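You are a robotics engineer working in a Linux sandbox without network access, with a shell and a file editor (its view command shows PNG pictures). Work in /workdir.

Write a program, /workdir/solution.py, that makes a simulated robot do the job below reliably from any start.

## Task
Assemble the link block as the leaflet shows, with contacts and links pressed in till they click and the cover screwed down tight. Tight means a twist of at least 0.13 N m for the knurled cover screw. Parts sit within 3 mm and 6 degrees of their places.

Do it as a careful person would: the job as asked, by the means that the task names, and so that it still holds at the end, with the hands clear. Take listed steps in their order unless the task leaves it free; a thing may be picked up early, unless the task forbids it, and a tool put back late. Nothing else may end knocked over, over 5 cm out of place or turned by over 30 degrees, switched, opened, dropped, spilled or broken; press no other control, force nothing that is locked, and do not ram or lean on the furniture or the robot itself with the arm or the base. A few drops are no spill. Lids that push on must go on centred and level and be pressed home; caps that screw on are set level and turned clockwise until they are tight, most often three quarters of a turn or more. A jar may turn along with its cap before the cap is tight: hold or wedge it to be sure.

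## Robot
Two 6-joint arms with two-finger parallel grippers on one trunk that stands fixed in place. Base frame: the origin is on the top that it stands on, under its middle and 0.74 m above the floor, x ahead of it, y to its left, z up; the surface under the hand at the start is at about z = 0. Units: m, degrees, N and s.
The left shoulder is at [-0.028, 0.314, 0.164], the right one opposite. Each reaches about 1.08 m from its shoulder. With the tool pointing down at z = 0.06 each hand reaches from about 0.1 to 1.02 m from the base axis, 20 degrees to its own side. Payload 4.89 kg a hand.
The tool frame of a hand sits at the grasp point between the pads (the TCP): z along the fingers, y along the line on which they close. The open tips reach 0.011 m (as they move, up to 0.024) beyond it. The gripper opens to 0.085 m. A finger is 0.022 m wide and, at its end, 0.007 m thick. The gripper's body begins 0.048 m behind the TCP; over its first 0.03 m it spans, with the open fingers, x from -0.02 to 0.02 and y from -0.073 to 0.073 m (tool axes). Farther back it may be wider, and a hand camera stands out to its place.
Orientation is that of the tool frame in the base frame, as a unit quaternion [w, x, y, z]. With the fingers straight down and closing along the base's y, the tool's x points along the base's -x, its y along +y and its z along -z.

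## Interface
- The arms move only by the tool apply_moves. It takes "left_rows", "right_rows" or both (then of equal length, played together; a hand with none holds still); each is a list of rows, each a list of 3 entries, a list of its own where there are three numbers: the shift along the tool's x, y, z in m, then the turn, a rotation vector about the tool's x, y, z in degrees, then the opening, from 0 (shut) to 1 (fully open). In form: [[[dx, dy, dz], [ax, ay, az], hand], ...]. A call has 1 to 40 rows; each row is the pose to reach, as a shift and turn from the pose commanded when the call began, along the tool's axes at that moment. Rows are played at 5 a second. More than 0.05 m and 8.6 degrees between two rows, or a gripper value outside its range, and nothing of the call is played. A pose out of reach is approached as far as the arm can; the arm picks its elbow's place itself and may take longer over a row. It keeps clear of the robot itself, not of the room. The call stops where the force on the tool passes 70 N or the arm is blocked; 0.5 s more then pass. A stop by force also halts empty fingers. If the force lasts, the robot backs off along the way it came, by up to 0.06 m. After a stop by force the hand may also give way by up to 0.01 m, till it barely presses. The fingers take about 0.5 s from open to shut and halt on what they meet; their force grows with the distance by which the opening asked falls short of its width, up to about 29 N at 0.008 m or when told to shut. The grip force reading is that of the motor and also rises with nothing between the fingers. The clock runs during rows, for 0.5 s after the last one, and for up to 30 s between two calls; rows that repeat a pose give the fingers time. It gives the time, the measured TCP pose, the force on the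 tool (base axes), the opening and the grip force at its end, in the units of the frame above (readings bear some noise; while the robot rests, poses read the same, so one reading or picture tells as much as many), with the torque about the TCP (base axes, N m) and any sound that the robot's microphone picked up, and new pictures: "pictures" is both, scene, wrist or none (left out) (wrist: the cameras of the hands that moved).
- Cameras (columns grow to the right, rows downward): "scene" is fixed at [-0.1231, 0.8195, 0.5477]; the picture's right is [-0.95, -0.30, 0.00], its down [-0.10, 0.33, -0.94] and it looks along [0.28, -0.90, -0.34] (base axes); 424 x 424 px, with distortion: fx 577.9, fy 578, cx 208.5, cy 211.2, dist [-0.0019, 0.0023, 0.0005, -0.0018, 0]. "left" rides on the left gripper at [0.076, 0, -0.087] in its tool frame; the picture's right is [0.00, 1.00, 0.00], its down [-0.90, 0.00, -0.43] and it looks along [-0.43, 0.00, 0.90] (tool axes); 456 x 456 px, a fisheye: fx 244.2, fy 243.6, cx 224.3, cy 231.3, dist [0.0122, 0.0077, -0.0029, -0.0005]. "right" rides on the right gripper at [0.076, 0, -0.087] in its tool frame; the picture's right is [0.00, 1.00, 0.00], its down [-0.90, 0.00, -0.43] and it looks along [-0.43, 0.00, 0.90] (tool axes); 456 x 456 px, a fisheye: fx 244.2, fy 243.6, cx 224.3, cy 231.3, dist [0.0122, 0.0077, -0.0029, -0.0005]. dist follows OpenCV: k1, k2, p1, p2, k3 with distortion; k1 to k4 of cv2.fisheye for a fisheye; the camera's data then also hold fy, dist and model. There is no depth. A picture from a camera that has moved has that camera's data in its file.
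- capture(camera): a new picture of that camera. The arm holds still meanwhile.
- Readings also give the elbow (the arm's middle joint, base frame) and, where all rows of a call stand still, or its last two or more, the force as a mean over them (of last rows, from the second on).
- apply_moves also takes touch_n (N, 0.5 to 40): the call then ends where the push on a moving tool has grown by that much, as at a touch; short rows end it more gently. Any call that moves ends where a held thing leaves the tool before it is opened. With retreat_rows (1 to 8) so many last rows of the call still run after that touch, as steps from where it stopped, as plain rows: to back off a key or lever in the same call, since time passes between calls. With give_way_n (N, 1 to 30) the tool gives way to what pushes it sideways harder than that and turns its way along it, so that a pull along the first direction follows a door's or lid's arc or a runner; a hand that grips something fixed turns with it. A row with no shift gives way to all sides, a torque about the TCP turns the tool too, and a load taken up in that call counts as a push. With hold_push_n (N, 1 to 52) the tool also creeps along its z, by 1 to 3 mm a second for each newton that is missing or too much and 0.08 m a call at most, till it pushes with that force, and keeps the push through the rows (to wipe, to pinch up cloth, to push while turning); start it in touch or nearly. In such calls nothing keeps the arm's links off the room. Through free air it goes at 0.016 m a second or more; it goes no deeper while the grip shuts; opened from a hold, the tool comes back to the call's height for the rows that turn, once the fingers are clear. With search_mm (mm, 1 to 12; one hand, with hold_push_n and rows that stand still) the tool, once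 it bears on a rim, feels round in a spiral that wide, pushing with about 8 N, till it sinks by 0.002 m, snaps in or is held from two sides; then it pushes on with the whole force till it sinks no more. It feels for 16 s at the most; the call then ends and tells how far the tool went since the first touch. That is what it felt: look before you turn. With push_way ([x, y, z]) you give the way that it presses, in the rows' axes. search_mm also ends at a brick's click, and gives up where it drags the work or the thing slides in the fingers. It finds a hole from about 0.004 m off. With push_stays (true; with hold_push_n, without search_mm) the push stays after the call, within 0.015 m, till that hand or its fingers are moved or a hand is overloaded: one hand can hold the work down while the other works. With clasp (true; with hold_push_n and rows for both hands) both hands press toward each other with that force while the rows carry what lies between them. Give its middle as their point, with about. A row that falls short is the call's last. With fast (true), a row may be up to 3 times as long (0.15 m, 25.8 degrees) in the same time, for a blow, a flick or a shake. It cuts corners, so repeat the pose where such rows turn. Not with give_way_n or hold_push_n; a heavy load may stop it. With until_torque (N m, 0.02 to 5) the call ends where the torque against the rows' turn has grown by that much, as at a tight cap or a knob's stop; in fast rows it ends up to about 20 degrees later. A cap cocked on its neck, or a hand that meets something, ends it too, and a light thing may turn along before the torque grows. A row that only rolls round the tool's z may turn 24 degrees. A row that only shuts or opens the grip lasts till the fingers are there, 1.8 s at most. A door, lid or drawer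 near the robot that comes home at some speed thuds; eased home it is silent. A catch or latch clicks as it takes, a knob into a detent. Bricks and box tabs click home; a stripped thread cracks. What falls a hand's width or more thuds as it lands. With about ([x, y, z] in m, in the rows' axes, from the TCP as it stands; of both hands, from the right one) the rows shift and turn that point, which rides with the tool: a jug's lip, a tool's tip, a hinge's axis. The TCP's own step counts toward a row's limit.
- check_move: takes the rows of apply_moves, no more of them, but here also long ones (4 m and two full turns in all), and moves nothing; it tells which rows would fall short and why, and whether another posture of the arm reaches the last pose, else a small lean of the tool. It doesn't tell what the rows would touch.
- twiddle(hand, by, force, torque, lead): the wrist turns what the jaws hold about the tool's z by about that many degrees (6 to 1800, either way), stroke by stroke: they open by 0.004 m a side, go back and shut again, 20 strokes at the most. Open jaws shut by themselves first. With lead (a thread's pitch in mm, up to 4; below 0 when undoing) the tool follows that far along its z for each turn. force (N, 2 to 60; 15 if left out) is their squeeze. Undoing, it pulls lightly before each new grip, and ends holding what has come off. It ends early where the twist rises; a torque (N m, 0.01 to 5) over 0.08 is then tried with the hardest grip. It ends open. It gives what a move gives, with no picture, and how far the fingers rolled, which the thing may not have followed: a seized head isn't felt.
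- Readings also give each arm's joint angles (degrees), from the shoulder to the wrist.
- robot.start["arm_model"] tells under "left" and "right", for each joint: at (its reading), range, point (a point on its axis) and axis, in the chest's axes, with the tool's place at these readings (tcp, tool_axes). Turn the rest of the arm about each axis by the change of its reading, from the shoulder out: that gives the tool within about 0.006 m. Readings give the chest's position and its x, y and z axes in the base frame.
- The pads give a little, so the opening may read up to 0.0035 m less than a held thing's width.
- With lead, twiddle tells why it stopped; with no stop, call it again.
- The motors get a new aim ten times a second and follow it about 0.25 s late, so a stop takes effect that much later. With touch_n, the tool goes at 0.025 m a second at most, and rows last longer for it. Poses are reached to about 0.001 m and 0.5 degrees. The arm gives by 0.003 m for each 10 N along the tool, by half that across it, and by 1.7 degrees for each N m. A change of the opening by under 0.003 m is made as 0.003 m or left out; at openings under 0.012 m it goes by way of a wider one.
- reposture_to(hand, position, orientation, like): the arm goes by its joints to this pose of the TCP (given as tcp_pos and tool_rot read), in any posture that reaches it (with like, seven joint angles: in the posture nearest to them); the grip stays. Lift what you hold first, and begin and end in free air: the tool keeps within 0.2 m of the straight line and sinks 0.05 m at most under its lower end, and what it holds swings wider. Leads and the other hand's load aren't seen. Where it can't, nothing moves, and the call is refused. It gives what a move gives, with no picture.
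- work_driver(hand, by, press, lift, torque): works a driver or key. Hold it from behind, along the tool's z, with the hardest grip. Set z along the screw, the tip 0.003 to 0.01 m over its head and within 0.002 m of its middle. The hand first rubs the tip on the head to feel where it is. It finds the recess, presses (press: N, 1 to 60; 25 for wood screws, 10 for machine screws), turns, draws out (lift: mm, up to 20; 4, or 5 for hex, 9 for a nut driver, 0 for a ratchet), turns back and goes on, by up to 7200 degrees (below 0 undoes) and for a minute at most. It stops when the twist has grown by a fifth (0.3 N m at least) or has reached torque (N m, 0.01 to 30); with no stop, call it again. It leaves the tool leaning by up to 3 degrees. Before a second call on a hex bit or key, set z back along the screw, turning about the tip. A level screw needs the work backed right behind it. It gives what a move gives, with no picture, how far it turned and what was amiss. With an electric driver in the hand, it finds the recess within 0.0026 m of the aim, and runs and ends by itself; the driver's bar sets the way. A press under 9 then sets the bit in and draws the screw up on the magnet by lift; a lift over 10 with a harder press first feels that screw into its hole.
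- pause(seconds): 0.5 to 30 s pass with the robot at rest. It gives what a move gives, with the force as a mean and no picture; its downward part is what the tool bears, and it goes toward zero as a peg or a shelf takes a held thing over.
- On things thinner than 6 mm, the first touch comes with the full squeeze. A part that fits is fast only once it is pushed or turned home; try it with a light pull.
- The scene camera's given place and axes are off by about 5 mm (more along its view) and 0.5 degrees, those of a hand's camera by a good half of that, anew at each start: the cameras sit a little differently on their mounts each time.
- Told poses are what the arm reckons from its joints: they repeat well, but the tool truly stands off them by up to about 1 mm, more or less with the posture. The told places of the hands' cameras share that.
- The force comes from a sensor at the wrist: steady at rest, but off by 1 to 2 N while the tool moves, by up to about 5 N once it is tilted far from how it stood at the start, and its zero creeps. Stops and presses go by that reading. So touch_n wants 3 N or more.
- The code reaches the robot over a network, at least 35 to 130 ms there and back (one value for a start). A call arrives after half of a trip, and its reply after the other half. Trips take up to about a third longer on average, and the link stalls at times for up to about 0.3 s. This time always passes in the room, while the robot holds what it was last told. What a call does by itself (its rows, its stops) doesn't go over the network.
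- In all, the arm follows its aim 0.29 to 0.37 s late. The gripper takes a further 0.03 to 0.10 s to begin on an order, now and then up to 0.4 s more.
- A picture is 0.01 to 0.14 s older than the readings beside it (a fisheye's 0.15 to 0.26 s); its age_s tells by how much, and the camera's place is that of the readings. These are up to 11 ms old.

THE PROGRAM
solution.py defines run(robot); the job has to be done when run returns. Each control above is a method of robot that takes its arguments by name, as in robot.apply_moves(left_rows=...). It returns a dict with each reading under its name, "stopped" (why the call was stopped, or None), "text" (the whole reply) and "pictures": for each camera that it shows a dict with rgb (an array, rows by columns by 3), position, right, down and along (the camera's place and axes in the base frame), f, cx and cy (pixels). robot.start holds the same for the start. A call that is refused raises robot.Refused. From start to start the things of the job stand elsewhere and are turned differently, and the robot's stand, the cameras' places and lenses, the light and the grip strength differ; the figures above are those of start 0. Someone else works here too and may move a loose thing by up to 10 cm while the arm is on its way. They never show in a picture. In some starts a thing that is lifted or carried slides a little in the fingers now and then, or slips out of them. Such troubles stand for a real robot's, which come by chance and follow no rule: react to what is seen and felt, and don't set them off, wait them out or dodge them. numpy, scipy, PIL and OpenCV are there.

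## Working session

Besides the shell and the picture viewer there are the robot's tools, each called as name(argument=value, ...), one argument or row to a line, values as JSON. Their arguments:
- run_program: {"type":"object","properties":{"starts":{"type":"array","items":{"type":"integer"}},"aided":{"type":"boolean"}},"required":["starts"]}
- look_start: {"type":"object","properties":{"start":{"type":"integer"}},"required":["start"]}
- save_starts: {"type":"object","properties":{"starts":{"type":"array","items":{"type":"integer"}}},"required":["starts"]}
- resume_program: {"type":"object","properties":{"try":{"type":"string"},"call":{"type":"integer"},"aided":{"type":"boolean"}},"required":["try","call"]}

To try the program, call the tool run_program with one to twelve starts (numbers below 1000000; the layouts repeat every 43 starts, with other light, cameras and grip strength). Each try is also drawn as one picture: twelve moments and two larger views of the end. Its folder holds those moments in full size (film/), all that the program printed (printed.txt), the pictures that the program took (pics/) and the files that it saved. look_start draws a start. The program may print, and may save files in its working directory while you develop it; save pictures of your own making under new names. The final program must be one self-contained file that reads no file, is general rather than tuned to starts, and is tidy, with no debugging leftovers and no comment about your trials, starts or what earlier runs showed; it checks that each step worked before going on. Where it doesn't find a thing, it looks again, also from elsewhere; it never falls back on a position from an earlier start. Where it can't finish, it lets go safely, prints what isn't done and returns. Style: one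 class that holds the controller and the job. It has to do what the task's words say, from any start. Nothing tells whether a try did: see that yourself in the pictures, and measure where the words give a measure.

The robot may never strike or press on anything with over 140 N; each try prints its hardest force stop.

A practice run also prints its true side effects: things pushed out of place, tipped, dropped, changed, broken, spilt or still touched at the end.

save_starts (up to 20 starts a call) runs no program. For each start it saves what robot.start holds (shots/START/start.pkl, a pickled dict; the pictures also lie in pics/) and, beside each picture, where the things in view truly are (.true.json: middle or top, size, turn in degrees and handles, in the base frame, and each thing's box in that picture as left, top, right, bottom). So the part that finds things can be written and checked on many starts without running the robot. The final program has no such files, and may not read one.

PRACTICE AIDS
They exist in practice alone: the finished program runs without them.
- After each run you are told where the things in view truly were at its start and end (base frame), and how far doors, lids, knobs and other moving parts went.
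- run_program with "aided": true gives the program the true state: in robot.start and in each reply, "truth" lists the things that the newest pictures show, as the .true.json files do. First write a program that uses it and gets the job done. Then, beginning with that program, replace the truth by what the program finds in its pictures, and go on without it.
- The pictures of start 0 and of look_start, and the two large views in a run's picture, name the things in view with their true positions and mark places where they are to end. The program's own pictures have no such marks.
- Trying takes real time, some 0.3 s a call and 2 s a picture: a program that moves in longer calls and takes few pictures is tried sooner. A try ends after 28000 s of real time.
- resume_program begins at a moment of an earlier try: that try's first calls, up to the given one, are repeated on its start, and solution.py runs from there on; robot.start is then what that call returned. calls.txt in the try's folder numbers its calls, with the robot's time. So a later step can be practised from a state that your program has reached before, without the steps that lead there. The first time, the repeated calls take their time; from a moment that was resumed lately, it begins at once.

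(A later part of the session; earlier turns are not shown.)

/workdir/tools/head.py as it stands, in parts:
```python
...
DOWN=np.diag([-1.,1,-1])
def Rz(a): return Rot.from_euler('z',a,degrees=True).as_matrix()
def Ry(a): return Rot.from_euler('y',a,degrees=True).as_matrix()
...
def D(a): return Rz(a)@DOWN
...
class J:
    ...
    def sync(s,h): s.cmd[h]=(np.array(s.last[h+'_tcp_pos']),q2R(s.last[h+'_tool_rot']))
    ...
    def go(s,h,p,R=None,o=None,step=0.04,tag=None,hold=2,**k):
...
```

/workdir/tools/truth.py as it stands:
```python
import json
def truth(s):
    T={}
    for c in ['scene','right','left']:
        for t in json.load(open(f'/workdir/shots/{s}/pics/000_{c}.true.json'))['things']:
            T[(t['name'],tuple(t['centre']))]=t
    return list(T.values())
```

View /workdir/v/a.png

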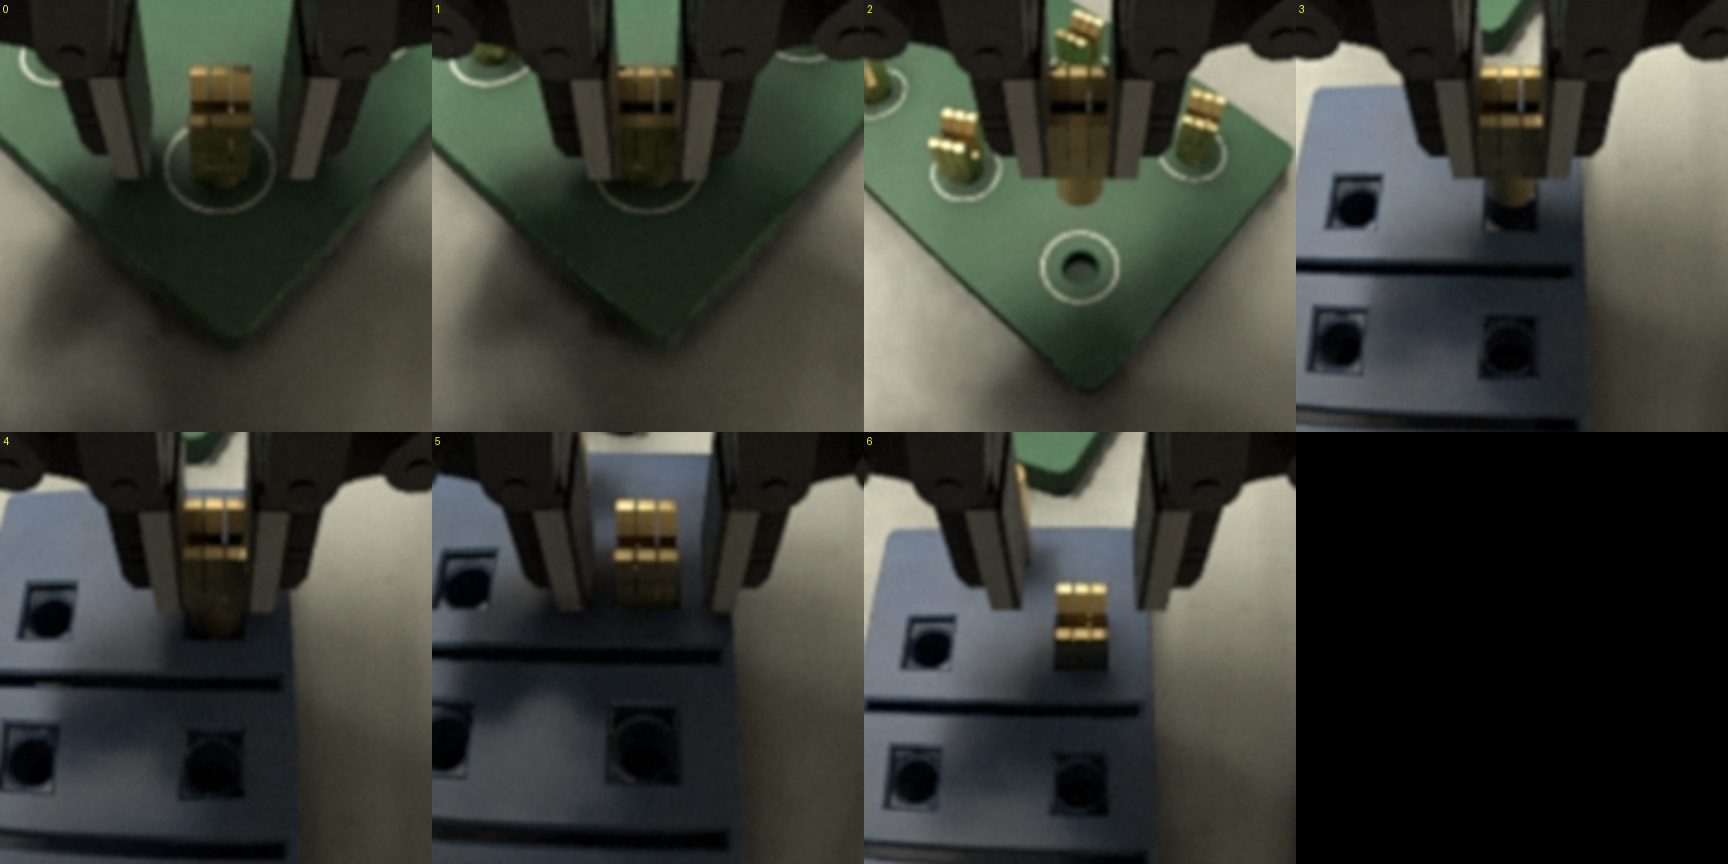

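```bash
cd /workdir; python3 - <<'E'
import sys; sys.path.insert(0,'tools')
from truth import truth
import numpy as np
for nm in ['blue blade','red blade','yellow blade','barrier','screw','amber']:
    L=[(round(np.hypot(t['centre'][0]-.06,t['centre'][1]+.42),3),t['centre'][:2],t['yaw'],s) for s in range(40) for t in truth(s) if nm in t['name']]
    print(nm,[(float(a),b,c,d) for a,b,c,d in sorted(L)[:4]])
print(sorted([(t['centre'][:2],t['yaw'],s) for s in range(40) for t in truth(s) if 'fork' in t['name']])[:6])
E
cat tools/head.py - > solution.py <<'E'
def run(robot):
    j=J(robot); h='right'
    j.go('left',[0.33,0.3,0.35],DOWN)
    j.go(h,[0.35,-0.35,0.2],D(0),o=0.35)
    def ok(p,a,t,o=0.35):
        R=Rz(a)@Ry(t)@DOWN; p0,R0=j.cmd[h]
        rv=list(Rot.from_matrix(R0.T@R).as_rotvec(degrees=True))
        rows=[[[0,0,0],rv,o],[list(R0.T@(np.array(p)+[0,0,0.06]-p0)),rv,o],[list(R0.T@(np.array(p)-p0)),rv,o]]
        r=robot.check_move(right_rows=rows)['text']
        if 'every' in r: return 'ok'
        import re
        return ','.join(re.findall(r'row (\d):',r))+':'+','.join(re.findall(r'short by ([\d.]+)',r))
    for p,a in [([0.18,-0.391],8),([0.187,-0.436],8),([0.193,-0.482],8),([0.185,-0.469],-9),([0.199,-0.378],-9),([0.191,-0.398],14),([0.225,-0.461],-11),([0.28,-0.39],0)]:
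        print('link',p,a,[(t,ok([p[0]+0.015*np.sin(np.radians(t)),p[1],0.045],a,t)) for t in(15,25,35,45,55,65)])
    for p,a in [([0.281,-0.378],8),([0.287,-0.42],8)]:
        print('bar',p,a,[(t,ok(p+[0.055],a,t)) for t in(0,10,20,30)],[(b,ok(p+[0.055],b,0)) for b in(-178,178)])
    for p in [[0.261,-0.465]]:
        print('screw',p,[(a,ok(p+[0.04],a,0)) for a in(0,45,90,-45,-90,-135,-170)])
    for p in [[0.177,-0.246],[0.193,-0.255],[0.179,-0.212]]:
        for a in (0,45,90):
            print('cover',p,a,[(t,ok(p+[0.05],a,t)) for t in(0,15,25,35)])
    for p in [[0.122,-0.06],[0.14,-0.09]]:
        print('con',p,[(a,ok(p+[0.05],a,0)) for a in(40,90,135,160)])
E
```

```text
blue blade [(0.123, [0.18, -0.391], -82.0, 1), (0.133, [0.191, -0.398], -76.0, 31), (0.135, [0.19, -0.383], -89.0, 26), (0.136, [0.194, -0.399], -91.0, 39)]
red blade [(0.128, [0.187, -0.436], -82.0, 1), (0.13, [0.19, -0.429], -89.0, 26), (0.132, [0.192, -0.424], -99.0, 37), (0.135, [0.193, -0.445], -91.0, 39)]
yellow blade [(0.134, [0.185, -0.469], -99.0, 37), (0.136, [0.188, -0.467], -101.0, 28), (0.141, [0.195, -0.46], -100.0, 32), (0.142, [0.191, -0.475], -89.0, 26)]
barrier [(0.225, [0.281, -0.377], -82.0, 1), (0.227, [0.287, -0.418], -82.0, 1), (0.232, [0.292, -0.424], -89.0, 26), (0.233, [0.293, -0.435], -99.0, 37)]
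screw [(0.209, [0.261, -0.479], 31.0, 37), (0.212, [0.263, -0.48], 28.0, 28), (0.213, [0.267, -0.472], 41.0, 26), (0.214, [0.268, -0.47], 48.0, 1)]
amber [(0.209, [0.18, -0.249], -73.0, 22), (0.21, [0.177, -0.246], -72.0, 34), (0.212, [0.193, -0.255], -104.0, 5), (0.216, [0.181, -0.241], -76.0, 28)]
[([0.122, -0.081], -118.0, 12), ([0.126, -0.031], -46.0, 26), ([0.129, -0.016], -60.0, 12), ([0.134, -0.096], -104.0, 26), ([0.138, -0.059], -117.0, 17), ([0.139, -0.006], -50.0, 36)]
```

run_program(
  starts=[0],
  aided=true,
)

```text
start 0: the program ran to its end; ended at 15 s after 113 calls; force stops 0; side effects: none; picture: runs/007_start0/film.png
truly, at the start (base frame, m): blue contact base middle [0.354, -0.233, 0.036], turned -84.0 degrees; white phase barrier middle [0.342, -0.389, 0.027], turned -101.0 degrees; white phase barrier middle [0.334, -0.431, 0.027], turned -101.0 degrees; amber clear cover middle [0.189, -0.229, 0.032], turned -113.0 degrees; heavy fork contact middle [0.24, 0.028, 0.024], turned -71.0 degrees; heavy fork contact middle [0.22, -0.035, 0.024], turned -129.0 degrees; heavy fork contact middle [0.298, 0.01, 0.024], turned -97.0 degrees; heavy fork contact middle [0.278, -0.053, 0.024], turned -80.0 degrees; heavy fork contact middle [0.355, -0.009, 0.024], turned -86.0 degrees; heavy fork contact middle [0.335, -0.072, 0.024], turned -66.0 degrees; red blade link middle [0.233, -0.416, 0.023], turned -101.0 degrees; yellow blade link middle [0.225, -0.461, 0.023], turned -101.0 degrees; blue blade link middle [0.242, -0.37, 0.023], turned -101.0 degrees; knurled cover screw middle [0.3, -0.473, 0.018], turned 29.0 degrees; knurled cover screw middle [0.353, -0.483, 0.018], turned 50.0 degrees; link block leaflet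 middle [0.543, -0.283, 0.133], turned -94.0 degrees
truly, at the end (base frame, m): blue contact base middle [0.354, -0.233, 0.036], turned -84.0 degrees; white phase barrier middle [0.342, -0.389, 0.027], turned -101.0 degrees; white phase barrier middle [0.334, -0.431, 0.027], turned -101.0 degrees; amber clear cover middle [0.189, -0.229, 0.032], turned -113.0 degrees; heavy fork contact middle [0.24, 0.028, 0.024], turned -71.0 degrees; heavy fork contact middle [0.22, -0.035, 0.024], turned -129.0 degrees; heavy fork contact middle [0.298, 0.01, 0.024], turned -97.0 degrees; heavy fork contact middle [0.278, -0.053, 0.024], turned -80.0 degrees; heavy fork contact middle [0.355, -0.009, 0.024], turned -86.0 degrees; heavy fork contact middle [0.335, -0.072, 0.024], turned -66.0 degrees; red blade link middle [0.233, -0.416, 0.023], turned -101.0 degrees; yellow blade link middle [0.225, -0.461, 0.023], turned -101.0 degrees; blue blade link middle [0.242, -0.37, 0.023], turned -101.0 degrees; knurled cover screw middle [0.3, -0.473, 0.018], turned 29.0 degrees; knurled cover screw middle [0.353, -0.483, 0.018], turned 50.0 degrees; green kit board middle [0.286, -0.426, 0.008], turned -101.0 degrees
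go l [0.33 0.3  0.35] [0.3302, 0.2994, 0.3502] F [-1.6, -0.8, -1.0] o 0.0852 0.1 j [-3, -32, 0, 112, 80, 90, -3] 3.0 
go r [ 0.35 -0.35  0.2 ] [0.3495, -0.3501, 0.2001] F [-0.1, -0.6, 0.6] o 0.0297 0.2 j [-13, -31, 0, 134, 103, 90, -13] 5.0 
link [0.18, -0.391] 8 [(15, '2:0.034'), (25, '2:0.009'), (35, 'ok'), (45, 'ok'), (55, 'ok'), (65, 'ok')]
link [0.187, -0.436] 8 [(15, '2:0.033'), (25, '3:0.061'), (35, 'ok'), (45, 'ok'), (55, 'ok'), (65, 'ok')]
link [0.193, -0.482] 8 [(15, '2:0.021'), (25, 'ok'), (35, 'ok'), (45, 'ok'), (55, 'ok'), (65, 'ok')]
link [0.185, -0.469] -9 [(15, '2:0.035'), (25, 'ok'), (35, 'ok'), (45, 'ok'), (55, 'ok'), (65, 'ok')]
link [0.199, -0.378] -9 [(15, '2:0.019'), (25, '3:0.046'), (35, 'ok'), (45, 'ok'), (55, 'ok'), (65, 'ok')]
link [0.191, -0.398] 14 [(15, '2:0.024'), (25, 'ok'), (35, 'ok'), (45, 'ok'), (55, 'ok'), (65, 'ok')]
link [0.225, -0.461] -11 [(15, 'ok'), (25, 'ok'), (35, 'ok'), (45, 'ok'), (55, 'ok'), (65, 'ok')]
link [0.28, -0.39] 0 [(15, 'ok'), (25, 'ok'), (35, 'ok'), (45, 'ok'), (55, 'ok'), (65, 'ok')]
bar [0.281, -0.378] 8 [(0, 'ok'), (10, 'ok'), (20, 'ok'), (30, 'ok')] [(-178, 'ok'), (178, '1:0.001')]
bar [0.287, -0.42] 8 [(0, 'ok'), (10, 'ok'), (20, 'ok'), (30, 'ok')] [(-178, 'ok'), (178, '1:0.001')]
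screw [0.261, -0.465] [(0, '3:0.028'), (45, '3:0.056'), (90, '3:0.028'), (-45, '2:0.024'), (-90, '3:0.045'), (-135, '3:0.057'), (-170, '3:0.028')]
cover [0.177, -0.246] 0 [(0, '2:0.028'), (15, '3:0.021'), (25, 'ok'), (35, 'ok')]
cover [0.177, -0.246] 45 [(0, '3:0.051'), (15, 'ok'), (25, 'ok'), (35, 'ok')]
cover [0.177, -0.246] 90 [(0, '3:0.015'), (15, 'ok'), (25, 'ok'), (35, 'ok')]
cover [0.193, -0.255] 0 [(0, '2:0.015'), (15, 'ok'), (25, 'ok'), (35, 'ok')]
cover [0.193, -0.255] 45 [(0, '3:0.014'), (15, 'ok'), (25, 'ok'), (35, 'ok')]
cover [0.193, -0.255] 90 [(0, '3:0.014'), (15, 'ok'), (25, 'ok'), (35, 'ok')]
cover [0.179, -0.212] 0 [(0, 'ok'), (15, 'ok'), (25, 'ok'), (35, 'ok')]
cover [0.179, -0.212] 45 [(0, 'ok'), (15, 'ok'), (25, 'ok'), (35, 'ok')]
cover [0.179, -0.212] 90 [(0, 'ok'), (15, 'ok'), (25, 'ok'), (35, 'ok')]
con [0.122, -0.06] [(40, 'ok'), (90, 'ok'), (135, 'ok'), (160, 'ok')]
con [0.14, -0.09] [(40, 'ok'), (90, 'ok'), (135, 'ok'), (160, 'ok')]
```

```bash
cd /workdir; cat runs/007*/printed.txt | cut -c1-250 | head -14
```

```text
go l [0.33 0.3  0.35] [0.3302, 0.2994, 0.3502] F [-1.6, -0.8, -1.0] o 0.0852 0.1 j [-3, -32, 0, 112, 80, 90, -3] 3.0 
go r [ 0.35 -0.35  0.2 ] [0.3495, -0.3501, 0.2001] F [-0.1, -0.6, 0.6] o 0.0297 0.2 j [-13, -31, 0, 134, 103, 90, -13] 5.0 
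link [0.18, -0.391] 8 [(15, '2:0.034'), (25, '2:0.009'), (35, 'ok'), (45, 'ok'), (55, 'ok'), (65, 'ok')]
link [0.187, -0.436] 8 [(15, '2:0.033'), (25, '3:0.061'), (35, 'ok'), (45, 'ok'), (55, 'ok'), (65, 'ok')]
link [0.193, -0.482] 8 [(15, '2:0.021'), (25, 'ok'), (35, 'ok'), (45, 'ok'), (55, 'ok'), (65, 'ok')]
link [0.185, -0.469] -9 [(15, '2:0.035'), (25, 'ok'), (35, 'ok'), (45, 'ok'), (55, 'ok'), (65, 'ok')]
link [0.199, -0.378] -9 [(15, '2:0.019'), (25, '3:0.046'), (35, 'ok'), (45, 'ok'), (55, 'ok'), (65, 'ok')]
link [0.191, -0.398] 14 [(15, '2:0.024'), (25, 'ok'), (35, 'ok'), (45, 'ok'), (55, 'ok'), (65, 'ok')]
link [0.225, -0.461] -11 [(15, 'ok'), (25, 'ok'), (35, 'ok'), (45, 'ok'), (55, 'ok'), (65, 'ok')]
link [0.28, -0.39] 0 [(15, 'ok'), (25, 'ok'), (35, 'ok'), (45, 'ok'), (55, 'ok'), (65, 'ok')]
bar [0.281, -0.378] 8 [(0, 'ok'), (10, 'ok'), (20, 'ok'), (30, 'ok')] [(-178, 'ok'), (178, '1:0.001')]
bar [0.287, -0.42] 8 [(0, 'ok'), (10, 'ok'), (20, 'ok'), (30, 'ok')] [(-178, 'ok'), (178, '1:0.001')]
screw [0.261, -0.465] [(0, '3:0.028'), (45, '3:0.056'), (90, '3:0.028'), (-45, '2:0.024'), (-90, '3:0.045'), (-135, '3:0.057'), (-170, '3:0.028')]
cover [0.177, -0.246] 0 [(0, '2:0.028'), (15, '3:0.021'), (25, 'ok'), (35, 'ok')]
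```

```bash
cd /workdir; cat tools/head.py - > solution.py <<'E'
def run(robot):
    j=J(robot); h='right'
    T=robot.start['truth']
    j.go('left',[0.33,0.3,0.35],DOWN)
    j.go(h,[0.33,-0.15,0.2],D(90),o=0.35)
    B=np.array([0.3539,-0.2328,0.]); by=6.4
    cs=[t for t in T if 'fork' in t['name']]
    for k,(t,(sx,sy)) in enumerate(zip(cs,[(x,y) for x in(.022,-.022) for y in(.04,0,-.04)])):
        C=np.array(t['centre'][:2]+[0.]); print('---',k)
        j.go(h,C+[0,0,0.10],D(t['yaw']+180),o=0.3,hold=0)
        j.go(h,C+[0,0,0.054],step=0.02)
        j.go(h,C+[0,0,0.054],o=0,hold=1)
        j.go(h,C+[0,0,0.125],step=0.02,hold=0)
        S=B+Rz(by)@[sx,sy,0]
        j.go(h,S+[0,0,0.125],D(96.4),hold=0)
        j.go(h,S+[0,0,0.088])
        if k==0:
            for z in np.arange(0.084,0.049,-0.002): j.go(h,S+[0,0,z],hold=1)
            j.go(h,S+[0,0,0.061])
        elif k==1:
            j.go(h,S+[0,0,0.045],step=0.004,touch_n=28)
            j.go(h,j.cmd[h][0])
        elif k==2:
            j.go(h,S+[0,0,0.068],step=0.004)
            j.go(h,j.cmd[h][0],hold=5,hold_push_n=25)
            j.go(h,j.cmd[h][0])
            j.go(h,j.cmd[h][0])
        elif k==3:
            j.go(h,S+[0.0015,0,0.088])
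            j.go(h,S+[0.0015,0,0.045],step=0.004,touch_n=10)
            j.go(h,j.cmd[h][0],hold=3,hold_push_n=25,search_mm=4)
        elif k==4:
            j.go(h,S+[0,0.003,0.088])
            j.go(h,S+[0,0.003,0.045],step=0.004,touch_n=5)
            j.go(h,j.cmd[h][0],hold=3,hold_push_n=25,search_mm=5)
        else:
            j.go(h,S+[0,0,0.045],step=0.004,touch_n=20)
        j.go(h,j.cmd[h][0],o=0.25,hold=1)
        j.go(h,S+[0,0,0.125]); j.sync(h)
    j.go(h,B+[0.04,0,0.12],D(0),o=1,tag='b')
    print(j.last['truth'])
E
```

```text
(no output)
```

run_program(
  starts=[0],
  aided=true,
)

```text
start 0: the program ran to its end; ended at 144 s after 83 calls; force stops 0; side effects: none; picture: runs/008_start0/film.png
truly, at the start (base frame, m): blue contact base middle [0.354, -0.233, 0.036], turned -84.0 degrees; white phase barrier middle [0.342, -0.389, 0.027], turned -101.0 degrees; white phase barrier middle [0.334, -0.431, 0.027], turned -101.0 degrees; amber clear cover middle [0.189, -0.229, 0.032], turned -113.0 degrees; heavy fork contact middle [0.24, 0.028, 0.024], turned -71.0 degrees; heavy fork contact middle [0.22, -0.035, 0.024], turned -129.0 degrees; heavy fork contact middle [0.298, 0.01, 0.024], turned -97.0 degrees; heavy fork contact middle [0.278, -0.053, 0.024], turned -80.0 degrees; heavy fork contact middle [0.355, -0.009, 0.024], turned -86.0 degrees; heavy fork contact middle [0.335, -0.072, 0.024], turned -66.0 degrees; red blade link middle [0.233, -0.416, 0.023], turned -101.0 degrees; yellow blade link middle [0.225, -0.461, 0.023], turned -101.0 degrees; blue blade link middle [0.242, -0.37, 0.023], turned -101.0 degrees; knurled cover screw middle [0.3, -0.473, 0.018], turned 29.0 degrees; knurled cover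 screw middle [0.353, -0.483, 0.018], turned 50.0 degrees; link block leaflet middle [0.543, -0.283, 0.133], turned -94.0 degrees
truly, at the end (base frame, m): blue contact base middle [0.354, -0.233, 0.036], turned -84.0 degrees; white phase barrier middle [0.342, -0.389, 0.027], turned -101.0 degrees; white phase barrier middle [0.334, -0.431, 0.027], turned -101.0 degrees; amber clear cover middle [0.189, -0.229, 0.032], turned -113.0 degrees; heavy fork contact middle [0.371, -0.191, 0.032], turned -84.0 degrees; heavy fork contact middle [0.376, -0.231, 0.031], turned -84.0 degrees; heavy fork contact middle [0.38, -0.27, 0.031], turned -84.0 degrees; heavy fork contact middle [0.327, -0.196, 0.031], turned -84.0 degrees; heavy fork contact middle [0.332, -0.235, 0.031], turned -83.0 degrees; heavy fork contact middle [0.336, -0.275, 0.031], turned -84.0 degrees; red blade link middle [0.233, -0.416, 0.023], turned -101.0 degrees; yellow blade link middle [0.225, -0.461, 0.023], turned -101.0 degrees; blue blade link middle [0.242, -0.37, 0.023], turned -101.0 degrees; knurled cover screw middle [0.3, -0.473, 0.018], turned 29.0 degrees; knurled cover screw middle [0.353, -0.483, 0.018], turned 50.0 degrees; link block leaflet middle [0.543, -0.283, 0.133], turned -94.0 degrees
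.3941, -0.232, 0.1199] F [0.0, -0.3, 0.5] o 0.0852 0.1 j [9, -8, 0, 133, 124, 90, 9] 143.7 
[{'name': 'blue contact base', 'centre': [0.354, -0.233, 0.036], 'size': [0.168, 0.088, 0.072], 'yaw': -84.0, 'tilt': 0, 'foot_top_z': [0.0, 0.073]}, {'name': 'white phase barrier', 'centre': [0.342, -0.389, 0.027], 'size': [0.003, 0.076, 0.042], 'yaw': -101.0, 'tilt': 0, 'foot_top_z': [0.006, 0.048]}, {'name': 'white phase barrier', 'centre': [0.334, -0.431, 0.027], 'size': [0.003, 0.076, 0.042], 'yaw': -101.0, 'tilt': 0, 'foot_top_z': [0.006, 0.048]}, {'name': 'amber clear cover', 'centre': [0.189, -0.229, 0.032], 'size': [0.164, 0.054, 0.019], 'yaw': -113.0, 'tilt': 0, 'foot_top_z': [0.022, 0.041]}, {'name': 'heavy fork contact', 'centre': [0.371, -0.191, 0.032], 'size': [0.016, 0.013, 0.04], 'yaw': -84.0, 'tilt': 0, 'foot_top_z': [0.012, 0.052]}, {'name': 'heavy fork contact', 'centre': [0.376, -0.231, 0.031], 'size': [0.016, 0.013, 0.04], 'yaw': -84.0, 'tilt': 0, 'foot_top_z': [0.011, 0.051]}, {'name': 'heavy fork contact', 'centre': [0.38, -0.27, 0.031], 'size': [0.016, 0.013, 0.04], 'yaw': -84.0, 'tilt': 0, 'foot_top_z': [0.011, 0.051]}, {'name': 'heavy fork contact', 'centre': [0.327, -0.196, 0.031], 'size': [0.016, 0.013, 0.04], 'yaw': -84.0, 'tilt': 0, 'foot_top_z': [0.011, 0.051]}, {'name': 'heavy fork contact', 'centre': [0.332, -0.235, 0.031], 'size': [0.016, 0.013, 0.04], 'yaw': -83.0, 'tilt': 0, 'foot_top_z': [0.011, 0.051]}, {'name': 'heavy fork contact', 'centre': [0.336, -0.275, 0.031], 'size': [0.016, 0.013, 0.04], 'yaw': -84.0, 'tilt': 0, 'foot_top_z': [0.011, 0.051]}, {'name': 'red blade link', 'centre': [0.233, -0.416, 0.023], 'size': [0.014, 0.064, 0.03], 'yaw': -101.0, 'tilt': 0, 'foot_top_z': [0.008, 0.038]}, {'name': 'yellow blade link', 'centre': [0.225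, -0.461, 0.023], 'size': [0.014, 0.064, 0.03], 'yaw': -101.0, 'tilt': 0, 'foot_top_z': [0.008, 0.038]}, {'name': 'blue blade link', 'centre': [0.242, -0.37, 0.023], 'size': [0.014, 0.064, 0.03], 'yaw': -101.0, 'tilt': 0, 'foot_top_z': [0.008, 0.038]}, {'name': 'knurled cover screw', 'centre': [0.3, -0.473, 0.018], 'size': [0.02, 0.02, 0.023], 'yaw': 29.0, 'tilt': 0, 'foot_top_z': [0.006, 0.029]}, {'name': 'knurled cover screw', 'centre': [0.353, -0.483, 0.018], 'size': [0.02, 0.02, 0.023], 'yaw': 50.0, 'tilt': 0, 'foot_top_z': [0.006, 0.029]}, {'name': 'link block leaflet', 'centre': [0.543, -0.283, 0.133], 'size': [0.42, 0.193, 0.265], 'yaw': -94.0, 'tilt': 0, 'foot_top_z': [0.0, 0.265]}]
```

```bash
cd /workdir; cat runs/008*/printed.txt | sed 's/ j \[[^]]*\]//; s/the force on the tool changed by as much as was asked; the commanded pose now lies on the row.s line, as far along as the tool got/TOUCH/' | grep -v ' 0.125 *\]\| 0.1  *\]\|0.054\]' | cut -c1-300 | head -48
```

```text
go l [0.33 0.3  0.35] [0.3298, 0.2992, 0.3498] F [-1.2, -0.4, -1.0] o 0.0852 0.1 3.0 
go r [ 0.33 -0.15  0.2 ] [0.3293, -0.1502, 0.2006] F [0.0, -1.2, 0.6] o 0.0297 0.1 6.6 
--- 0
go r [ 0.3713 -0.1906  0.088 ] [0.3711, -0.191, 0.0883] F [-0.4, -0.5, -0.2] o 0.0132 28.9 16.9 
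go r [ 0.3713 -0.1906  0.084 ] [0.3711, -0.191, 0.0841] F [-0.5, -0.2, 0.1] o 0.0132 28.9 18.1 
go r [ 0.3713 -0.1906  0.082 ] [0.3711, -0.191, 0.0817] F [-0.3, -0.4, -0.2] o 0.0132 29.5 19.3 
go r [ 0.3713 -0.1906  0.08  ] [0.3712, -0.1908, 0.0799] F [-0.8, 0.4, -0.3] o 0.0132 29.2 20.5 
go r [ 0.3713 -0.1906  0.078 ] [0.371, -0.1911, 0.0778] F [-0.5, 0.6, -0.1] o 0.0132 28.7 21.7 
go r [ 0.3713 -0.1906  0.076 ] [0.3714, -0.1909, 0.0767] F [0.2, 0.6, 0.3] o 0.0132 28.9 22.9 
go r [ 0.3713 -0.1906  0.074 ] [0.3711, -0.191, 0.0744] F [0.2, -0.3, 0.8] o 0.0132 28.2 24.1 
go r [ 0.3713 -0.1906  0.072 ] [0.3713, -0.191, 0.0722] F [0.1, -0.4, -0.6] o 0.0132 28.9 25.3 
go r [ 0.3713 -0.1906  0.07  ] [0.371, -0.1909, 0.0701] F [0.1, -0.3, -0.5] o 0.0132 28.7 26.5 
go r [ 0.3713 -0.1906  0.068 ] [0.3711, -0.1908, 0.0679] F [0.2, 0.5, -0.5] o 0.0132 28.8 27.7 
go r [ 0.3713 -0.1906  0.066 ] [0.3712, -0.1907, 0.0659] F [-0.2, -0.2, -0.9] o 0.0132 29.3 28.9 
go r [ 0.3713 -0.1906  0.064 ] [0.3713, -0.1909, 0.0636] F [-0.2, -0.5, -0.5] o 0.0132 28.5 30.1 
go r [ 0.3713 -0.1906  0.062 ] [0.3713, -0.1908, 0.0628] F [0.3, -0.4, 0.1] o 0.0132 28.7 31.3 
go r [ 0.3713 -0.1906  0.06  ] [0.3715, -0.1908, 0.0627] F [-0.8, -0.8, 5.4] o 0.0132 28.6 32.5 
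go r [ 0.3713 -0.1906  0.058 ] [0.3717, -0.1907, 0.0625] F [-2.9, -1.1, 11.0] o 0.0132 29.6 33.7 
go r [ 0.3713 -0.1906  0.056 ] [0.3714, -0.1906, 0.0614] F [-1.9, -0.6, 13.9] o 0.0132 28.4 34.9 ['heard: snap']
go r [ 0.3713 -0.1906  0.054 ] [0.3714, -0.1906, 0.0614] F [-5.1, -2.2, 20.1] o 0.0132 28.2 36.1 
go r [ 0.3713 -0.1906  0.052 ] [0.3715, -0.1904, 0.0608] F [-6.5, -2.2, 24.5] o 0.0132 28.9 37.3 
go r [ 0.3713 -0.1906  0.05  ] [0.3717, -0.1903, 0.0575] F [-5.4, -1.3, 21.1] o 0.0129 29.2 38.5 ['heard: pop']
go r [ 0.3713 -0.1906  0.061 ] [0.371, -0.1905, 0.0613] F [1.3, 0.8, -1.0] o 0.0129 29.0 39.9 
go r [ 0.3713 -0.1906  0.061 ] [0.3709, -0.1905, 0.0612] F [-0.3, 0.2, 0.2] o 0.0213 0.1 41.3 
--- 1
go r [ 0.3758 -0.2303  0.088 ] [0.3752, -0.2308, 0.0883] F [0.0, -0.4, 0.0] o 0.0129 28.9 53.3 
go r [ 0.3758 -0.2303  0.045 ] [0.3754, -0.2305, 0.0575] F [-1.7, -0.7, 1.9] o 0.0129 28.7 56.3 ['heard: snap', "stopped in row 12 (right hand): TOUCH"]
go r [ 0.3754 -0.2305  0.0575] [0.3754, -0.2305, 0.0575] F [-0.7, -0.5, 1.3] o 0.0129 28.7 57.7 
go r [ 0.3754 -0.2305  0.0575] [0.3754, -0.2305, 0.0575] F [-0.4, -0.4, 0.8] o 0.0213 0.1 59.1 
--- 2
go r [ 0.3802 -0.2701  0.088 ] [0.3798, -0.2701, 0.0881] F [-0.6, -0.3, 0.1] o 0.0129 29.1 71.5 
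go r [ 0.3802 -0.2701  0.068 ] [0.3803, -0.2698, 0.0682] F [-0.6, -0.3, 0.0] o 0.0129 28.5 73.7 
go r [ 0.3802 -0.2701  0.068 ] [0.3798, -0.2698, 0.0614] F [-7.5, -1.0, 24.6] o 0.0129 29.5 75.7 ['heard: snap']
go r [ 0.3798 -0.2698  0.0614] [0.3798, -0.2698, 0.0614] F [-7.6, -1.1, 24.4] o 0.0129 28.5 77.1 
go r [ 0.3798 -0.2698  0.0614] [0.3798, -0.2698, 0.0613] F [-6.9, -0.8, 24.4] o 0.0129 28.0 78.5 
go r [ 0.3798 -0.2698  0.0614] [0.3797, -0.2698, 0.0613] F [0.1, -0.1, 0.5] o 0.0213 0.1 80.7 
--- 3
go r [ 0.3276 -0.1955  0.088 ] [0.3272, -0.1955, 0.0876] F [-0.3, -0.5, 0.5] o 0.0129 28.5 92.5 
go r [ 0.3291 -0.1955  0.088 ] [0.3293, -0.1959, 0.0875] F [-1.1, -0.3, 0.1] o 0.0129 28.1 94.0 
go r [ 0.3291 -0.1955  0.045 ] [0.3285, -0.1959, 0.0794] F [-1.4, -0.3, 0.0] o 0.0129 28.5 95.4 ["stopped in row 4 (right hand): TOUCH"]
go r [ 0.3285 -0.1959  0.0794] [0.3275, -0.1956, 0.0584] F [0.1, -0.6, 2.4] o 0.0129 28.5 99.7 ['the right tool went since the first touch: [-0.0012, 0.0, -0.0176]', 'heard: snap', 'stopped in row 4 (right hand): it sank and bears again, or is held from two sides; the commanded pose is now the measu
go r [ 0.3275 -0.1956  0.0584] [0.3275, -0.1956, 0.0584] F [0.1, -0.8, 0.8] o 0.0213 0.0 101.0 
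--- 4
go r [ 0.332  -0.2353  0.088 ] [0.3318, -0.2347, 0.0882] F [-0.7, -0.3, -0.3] o 0.0129 29.0 112.7 
go r [ 0.332  -0.2323  0.088 ] [0.3322, -0.2315, 0.0878] F [-0.9, -0.6, -0.2] o 0.0129 28.9 114.1 
go r [ 0.332  -0.2323  0.045 ] [0.3326, -0.2326, 0.0812] F [-0.4, -1.1, 1.7] o 0.0129 28.5 115.5 ["stopped in row 4 (right hand): TOUCH"]
go r [ 0.3326 -0.2326  0.0812] [0.3319, -0.2365, 0.0606] F [0.1, -1.0, 1.6] o 0.0129 28.6 121.3 ['the right tool went since the first touch: [-0.0005, -0.0039, -0.0206]', 'heard: snap', 'stopped in row 4 (right hand): it sank and bears again, or is held from two sides; the commanded pose is now the 
go r [ 0.3319 -0.2365  0.0606] [0.3319, -0.2364, 0.0606] F [-0.5, -0.3, 0.2] o 0.0213 0.0 122.7 
```

```bash
cd /workdir; grep -A12 -- '--- 2' runs/008*/printed.txt | tail -3 | cut -c1-100; sed -i "s/print('go',h\[0\].*/print('go',h[0],np.round(p,4),r[h+'_tcp_pos'],'F',r[h+'_force'],'o',r[h+'_opening'],r[h+'_finger_force'],str(extra or '').replace('the force on the tool changed by as much as was asked','TOUCH').split('; the commanded')[0])/" tools/head.py
cat tools/head.py - > solution.py <<'E'
def run(robot):
    j=J(robot); h='right'
    B=np.array([0.3539,-0.2328,0.]); by=6.4
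    for sy in (0.04,0):
        S=B+Rz(by)@[.022,sy,0]
        j.go(h,S+[0,0,0.11],D(96.4),o=0)
        j.go(h,S+[0,0,0.082])
        j.go(h,S+[0,0,0.055],step=0.003,touch_n=30)
        j.go(h,S+[0,0,0.11])
    tilt=35
    links={'red':([0.233,-0.416],.04),'yellow':([0.225,-0.461],0),'blue':([0.242,-0.37],-.04)}
    for k,(nm,(c,sy)) in enumerate(links.items()):
        print('---',nm)
        R=Rz(-11)@Ry(tilt)@DOWN
        off=lambda R:-R[:,2]*0.0235
        L=np.array(c+[0.027])
        j.go(h,[0.35,-0.3,0.15],R,o=0.35,hold=0)
        j.go(h,L+off(R)+[0,0,0.07],R,tag='l')
        j.go(h,L+off(R),R,step=0.02,tag='l' if k==0 else None)
        j.go(h,L+off(R),o=0,hold=1,tag='l' if k==0 else None)
        j.go(h,L+off(R)+[0,0,0.085],step=0.02,tag='l' if k==0 else None)
        R=Rz(by)@Ry(tilt)@DOWN
        S=B+Rz(by)@[0,sy,0]+off(R)
        j.go(h,S+[0,0,0.112],R,hold=0)
        j.go(h,S+[0,0,0.076],R,tag='l')
        if k==0:
            for z in np.arange(0.072,0.047,-0.002): j.go(h,S+[0,0,z],hold=1)
            j.go(h,j.cmd[h][0],tag='l')
            j.go(h,j.cmd[h][0]+[0,0,0.002],o=0.3,hold=1)
        else:
            j.go(h,S+[0,0,0.04],step=0.004,touch_n=18)
            j.go(h,j.cmd[h][0],o=0.3,hold=1)
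        j.go(h,S+[0,0,0.11],tag='l')
    for sy in (0.04,0,-.04):
        S=B+Rz(by)@[0,sy,0]
        j.go(h,S+[0,0,0.13],D(96.4),o=0)
        j.go(h,S+[0,0,0.105])
        j.go(h,S+[0,0,0.07],step=0.003,touch_n=5)
        j.go(h,S+[0,0,0.07],step=0.003,touch_n=32)
        j.go(h,S+[0,0,0.13])
    j.go(h,B+[0.04,0,0.12],D(0),o=1,tag='l')
    for t in j.last['truth']:
        if 'link' in t['name'] or 'fork' in t['name']: print(t['name'],t['centre'],t['yaw'],t['tilt'])
E
```

```text
go r [ 0.3798 -0.2698  0.0614] [0.3798, -0.2698, 0.0613] F [-6.9, -0.8, 24.4] o 0.0129 28.0 j [3, -6
go r [ 0.3798 -0.2698  0.0614] [0.3797, -0.2698, 0.0613] F [0.1, -0.1, 0.5] o 0.0213 0.1 j [3, -6, 0
go r [ 0.3802 -0.2701  0.125 ] [0.3803, -0.2706, 0.117] F [0.0, -0.4, 0.7] o 0.0213 0.0 j [3, -13, 0
```

resume_program(
  try="008_start0",
  call=83,
  aided=true,
)

```text
start 0: the program ran to its end; ended at 262 s after 67 calls; force stops 0; side effects: none; picture: runs/009_start0/film.png
truly, at the start (base frame, m): blue contact base middle [0.354, -0.233, 0.036], turned -84.0 degrees; white phase barrier middle [0.342, -0.389, 0.027], turned -101.0 degrees; white phase barrier middle [0.334, -0.431, 0.027], turned -101.0 degrees; amber clear cover middle [0.189, -0.229, 0.032], turned -113.0 degrees; heavy fork contact middle [0.24, 0.028, 0.024], turned -71.0 degrees; heavy fork contact middle [0.22, -0.035, 0.024], turned -129.0 degrees; heavy fork contact middle [0.298, 0.01, 0.024], turned -97.0 degrees; heavy fork contact middle [0.278, -0.053, 0.024], turned -80.0 degrees; heavy fork contact middle [0.355, -0.009, 0.024], turned -86.0 degrees; heavy fork contact middle [0.335, -0.072, 0.024], turned -66.0 degrees; red blade link middle [0.233, -0.416, 0.023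], turned -101.0 degrees; yellow blade link middle [0.225, -0.461, 0.023], turned -101.0 degrees; blue blade link middle [0.242, -0.37, 0.023], turned -101.0 degrees; knurled cover screw middle [0.3, -0.473, 0.018], turned 29.0 degrees; knurled cover screw middle [0.353, -0.483, 0.018], turned 50.0 degrees; link block leaflet middle [0.543, -0.283, 0.133], turned -94.0 degrees
truly, at the end (base frame, m): blue contact base middle [0.354, -0.233, 0.036], turned -84.0 degrees; white phase barrier middle [0.342, -0.389, 0.027], turned -101.0 degrees; white phase barrier middle [0.334, -0.431, 0.027], turned -101.0 degrees; amber clear cover middle [0.189, -0.229, 0.032], turned -113.0 degrees; heavy fork contact middle [0.371, -0.191, 0.031], turned -84.0 degrees; heavy fork contact middle [0.376, -0.231, 0.031], turned -84.0 degrees; heavy fork contact middle [0.38, -0.27, 0.031], turned -84.0 degrees; heavy fork contact middle [0.327, -0.196, 0.031], turned -84.0 degrees; heavy fork contact middle [0.332, -0.235, 0.031], turned -83.0 degrees; heavy fork contact middle [0.336, -0.275, 0.031], turned -84.0 degrees; red blade link middle [0.233, -0.416, 0.023], turned -101.0 degrees; yellow blade link middle [0.225, -0.461, 0.023], turned -101.0 degrees; blue blade link middle [0.242, -0.37, 0.023], turned -101.0 degrees; knurled cover screw middle [0.3, -0.473, 0.018], turned 29.0 degrees; knurled cover screw middle [0.353, -0.483, 0.018], turned 50.0 degrees; link block leaflet middle [0.543, -0.283, 0.133], turned -94.0 degrees
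23.6 ['hardest press of base, trunk or arm so far: 66 N', 'stops so far: 12']
go r [ 0.3494 -0.193   0.13  ] [0.3503, -0.193, 0.1305] F [-0.2, -0.4, 0.6] o 0.0 22.9 ['hardest press of base, trunk or arm so far: 66 N', 'stops so far: 12']
go r [ 0.3539 -0.2328  0.13  ] [0.3543, -0.2327, 0.1304] F [-0.7, -0.6, -0.1] o 0.0 23.6 ['hardest press of base, trunk or arm so far: 66 N', 'stops so far: 12']
go r [ 0.3539 -0.2328  0.105 ] [0.3549, -0.2327, 0.1056] F [-0.6, 0.1, 0.9] o 0.0 23.5 ['hardest press of base, trunk or arm so far: 66 N', 'stops so far: 12']
go r [ 0.3539 -0.2328  0.07  ] [0.3547, -0.2327, 0.0712] F [-0.1, -0.7, 0.5] o 0.0 23.3 ['hardest press of base, trunk or arm so far: 66 N', 'stops so far: 12']
go r [ 0.3539 -0.2328  0.07  ] [0.3546, -0.2327, 0.0712] F [-0.6, -1.0, 0.8] o 0.0 23.8 ['hardest press of base, trunk or arm so far: 66 N', 'stops so far: 12']
go r [ 0.3539 -0.2328  0.13  ] [0.3545, -0.2326, 0.1307] F [0.0, -0.5, 0.0] o 0.0 22.9 ['hardest press of base, trunk or arm so far: 66 N', 'stops so far: 12']
go r [ 0.3584 -0.2726  0.13  ] [0.3591, -0.2721, 0.1307] F [-0.7, 0.2, 0.0] o 0.0 23.0 ['hardest press of base, trunk or arm so far: 66 N', 'stops so far: 12']
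go r [ 0.3584 -0.2726  0.105 ] [0.3586, -0.2725, 0.106] F [-0.3, -1.2, 0.0] o 0.0 23.2 ['hardest press of base, trunk or arm so far: 66 N', 'stops so far: 12']
go r [ 0.3584 -0.2726  0.07  ] [0.3587, -0.2723, 0.0705] F [-0.8, -1.0, 0.5] o 0.0 23.7 ['hardest press of base, trunk or arm so far: 66 N', 'stops so far: 12']
go r [ 0.3584 -0.2726  0.07  ] [0.3587, -0.2723, 0.0705] F [-0.6, -0.8, 0.4] o 0.0 23.3 ['hardest press of base, trunk or arm so far: 66 N', 'stops so far: 12']
go r [ 0.3584 -0.2726  0.13  ] [0.3587, -0.2725, 0.1305] F [-0.5, -1.0, 0.1] o 0.0 22.8 ['hardest press of base, trunk or arm so far: 66 N', 'stops so far: 12']
go r [ 0.3939 -0.2328  0.12  ] [0.3945, -0.2327, 0.1205] F [-0.3, -0.4, 0.5] o 0.0852 0.1 ['hardest press of base, trunk or arm so far: 66 N', 'stops so far: 12']
heavy fork contact [0.371, -0.191, 0.031] -84.0 0
heavy fork contact [0.376, -0.231, 0.031] -84.0 0
heavy fork contact [0.38, -0.27, 0.031] -84.0 0
heavy fork contact [0.327, -0.196, 0.031] -84.0 0
heavy fork contact [0.332, -0.235, 0.031] -83.0 0
heavy fork contact [0.336, -0.275, 0.031] -84.0 0
red blade link [0.233, -0.416, 0.023] -101.0 0
yellow blade link [0.225, -0.461, 0.023] -101.0 0
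blue blade link [0.242, -0.37, 0.023] -101.0 0
link block leaflet [0.543, -0.283, 0.133] -94.0 0
```

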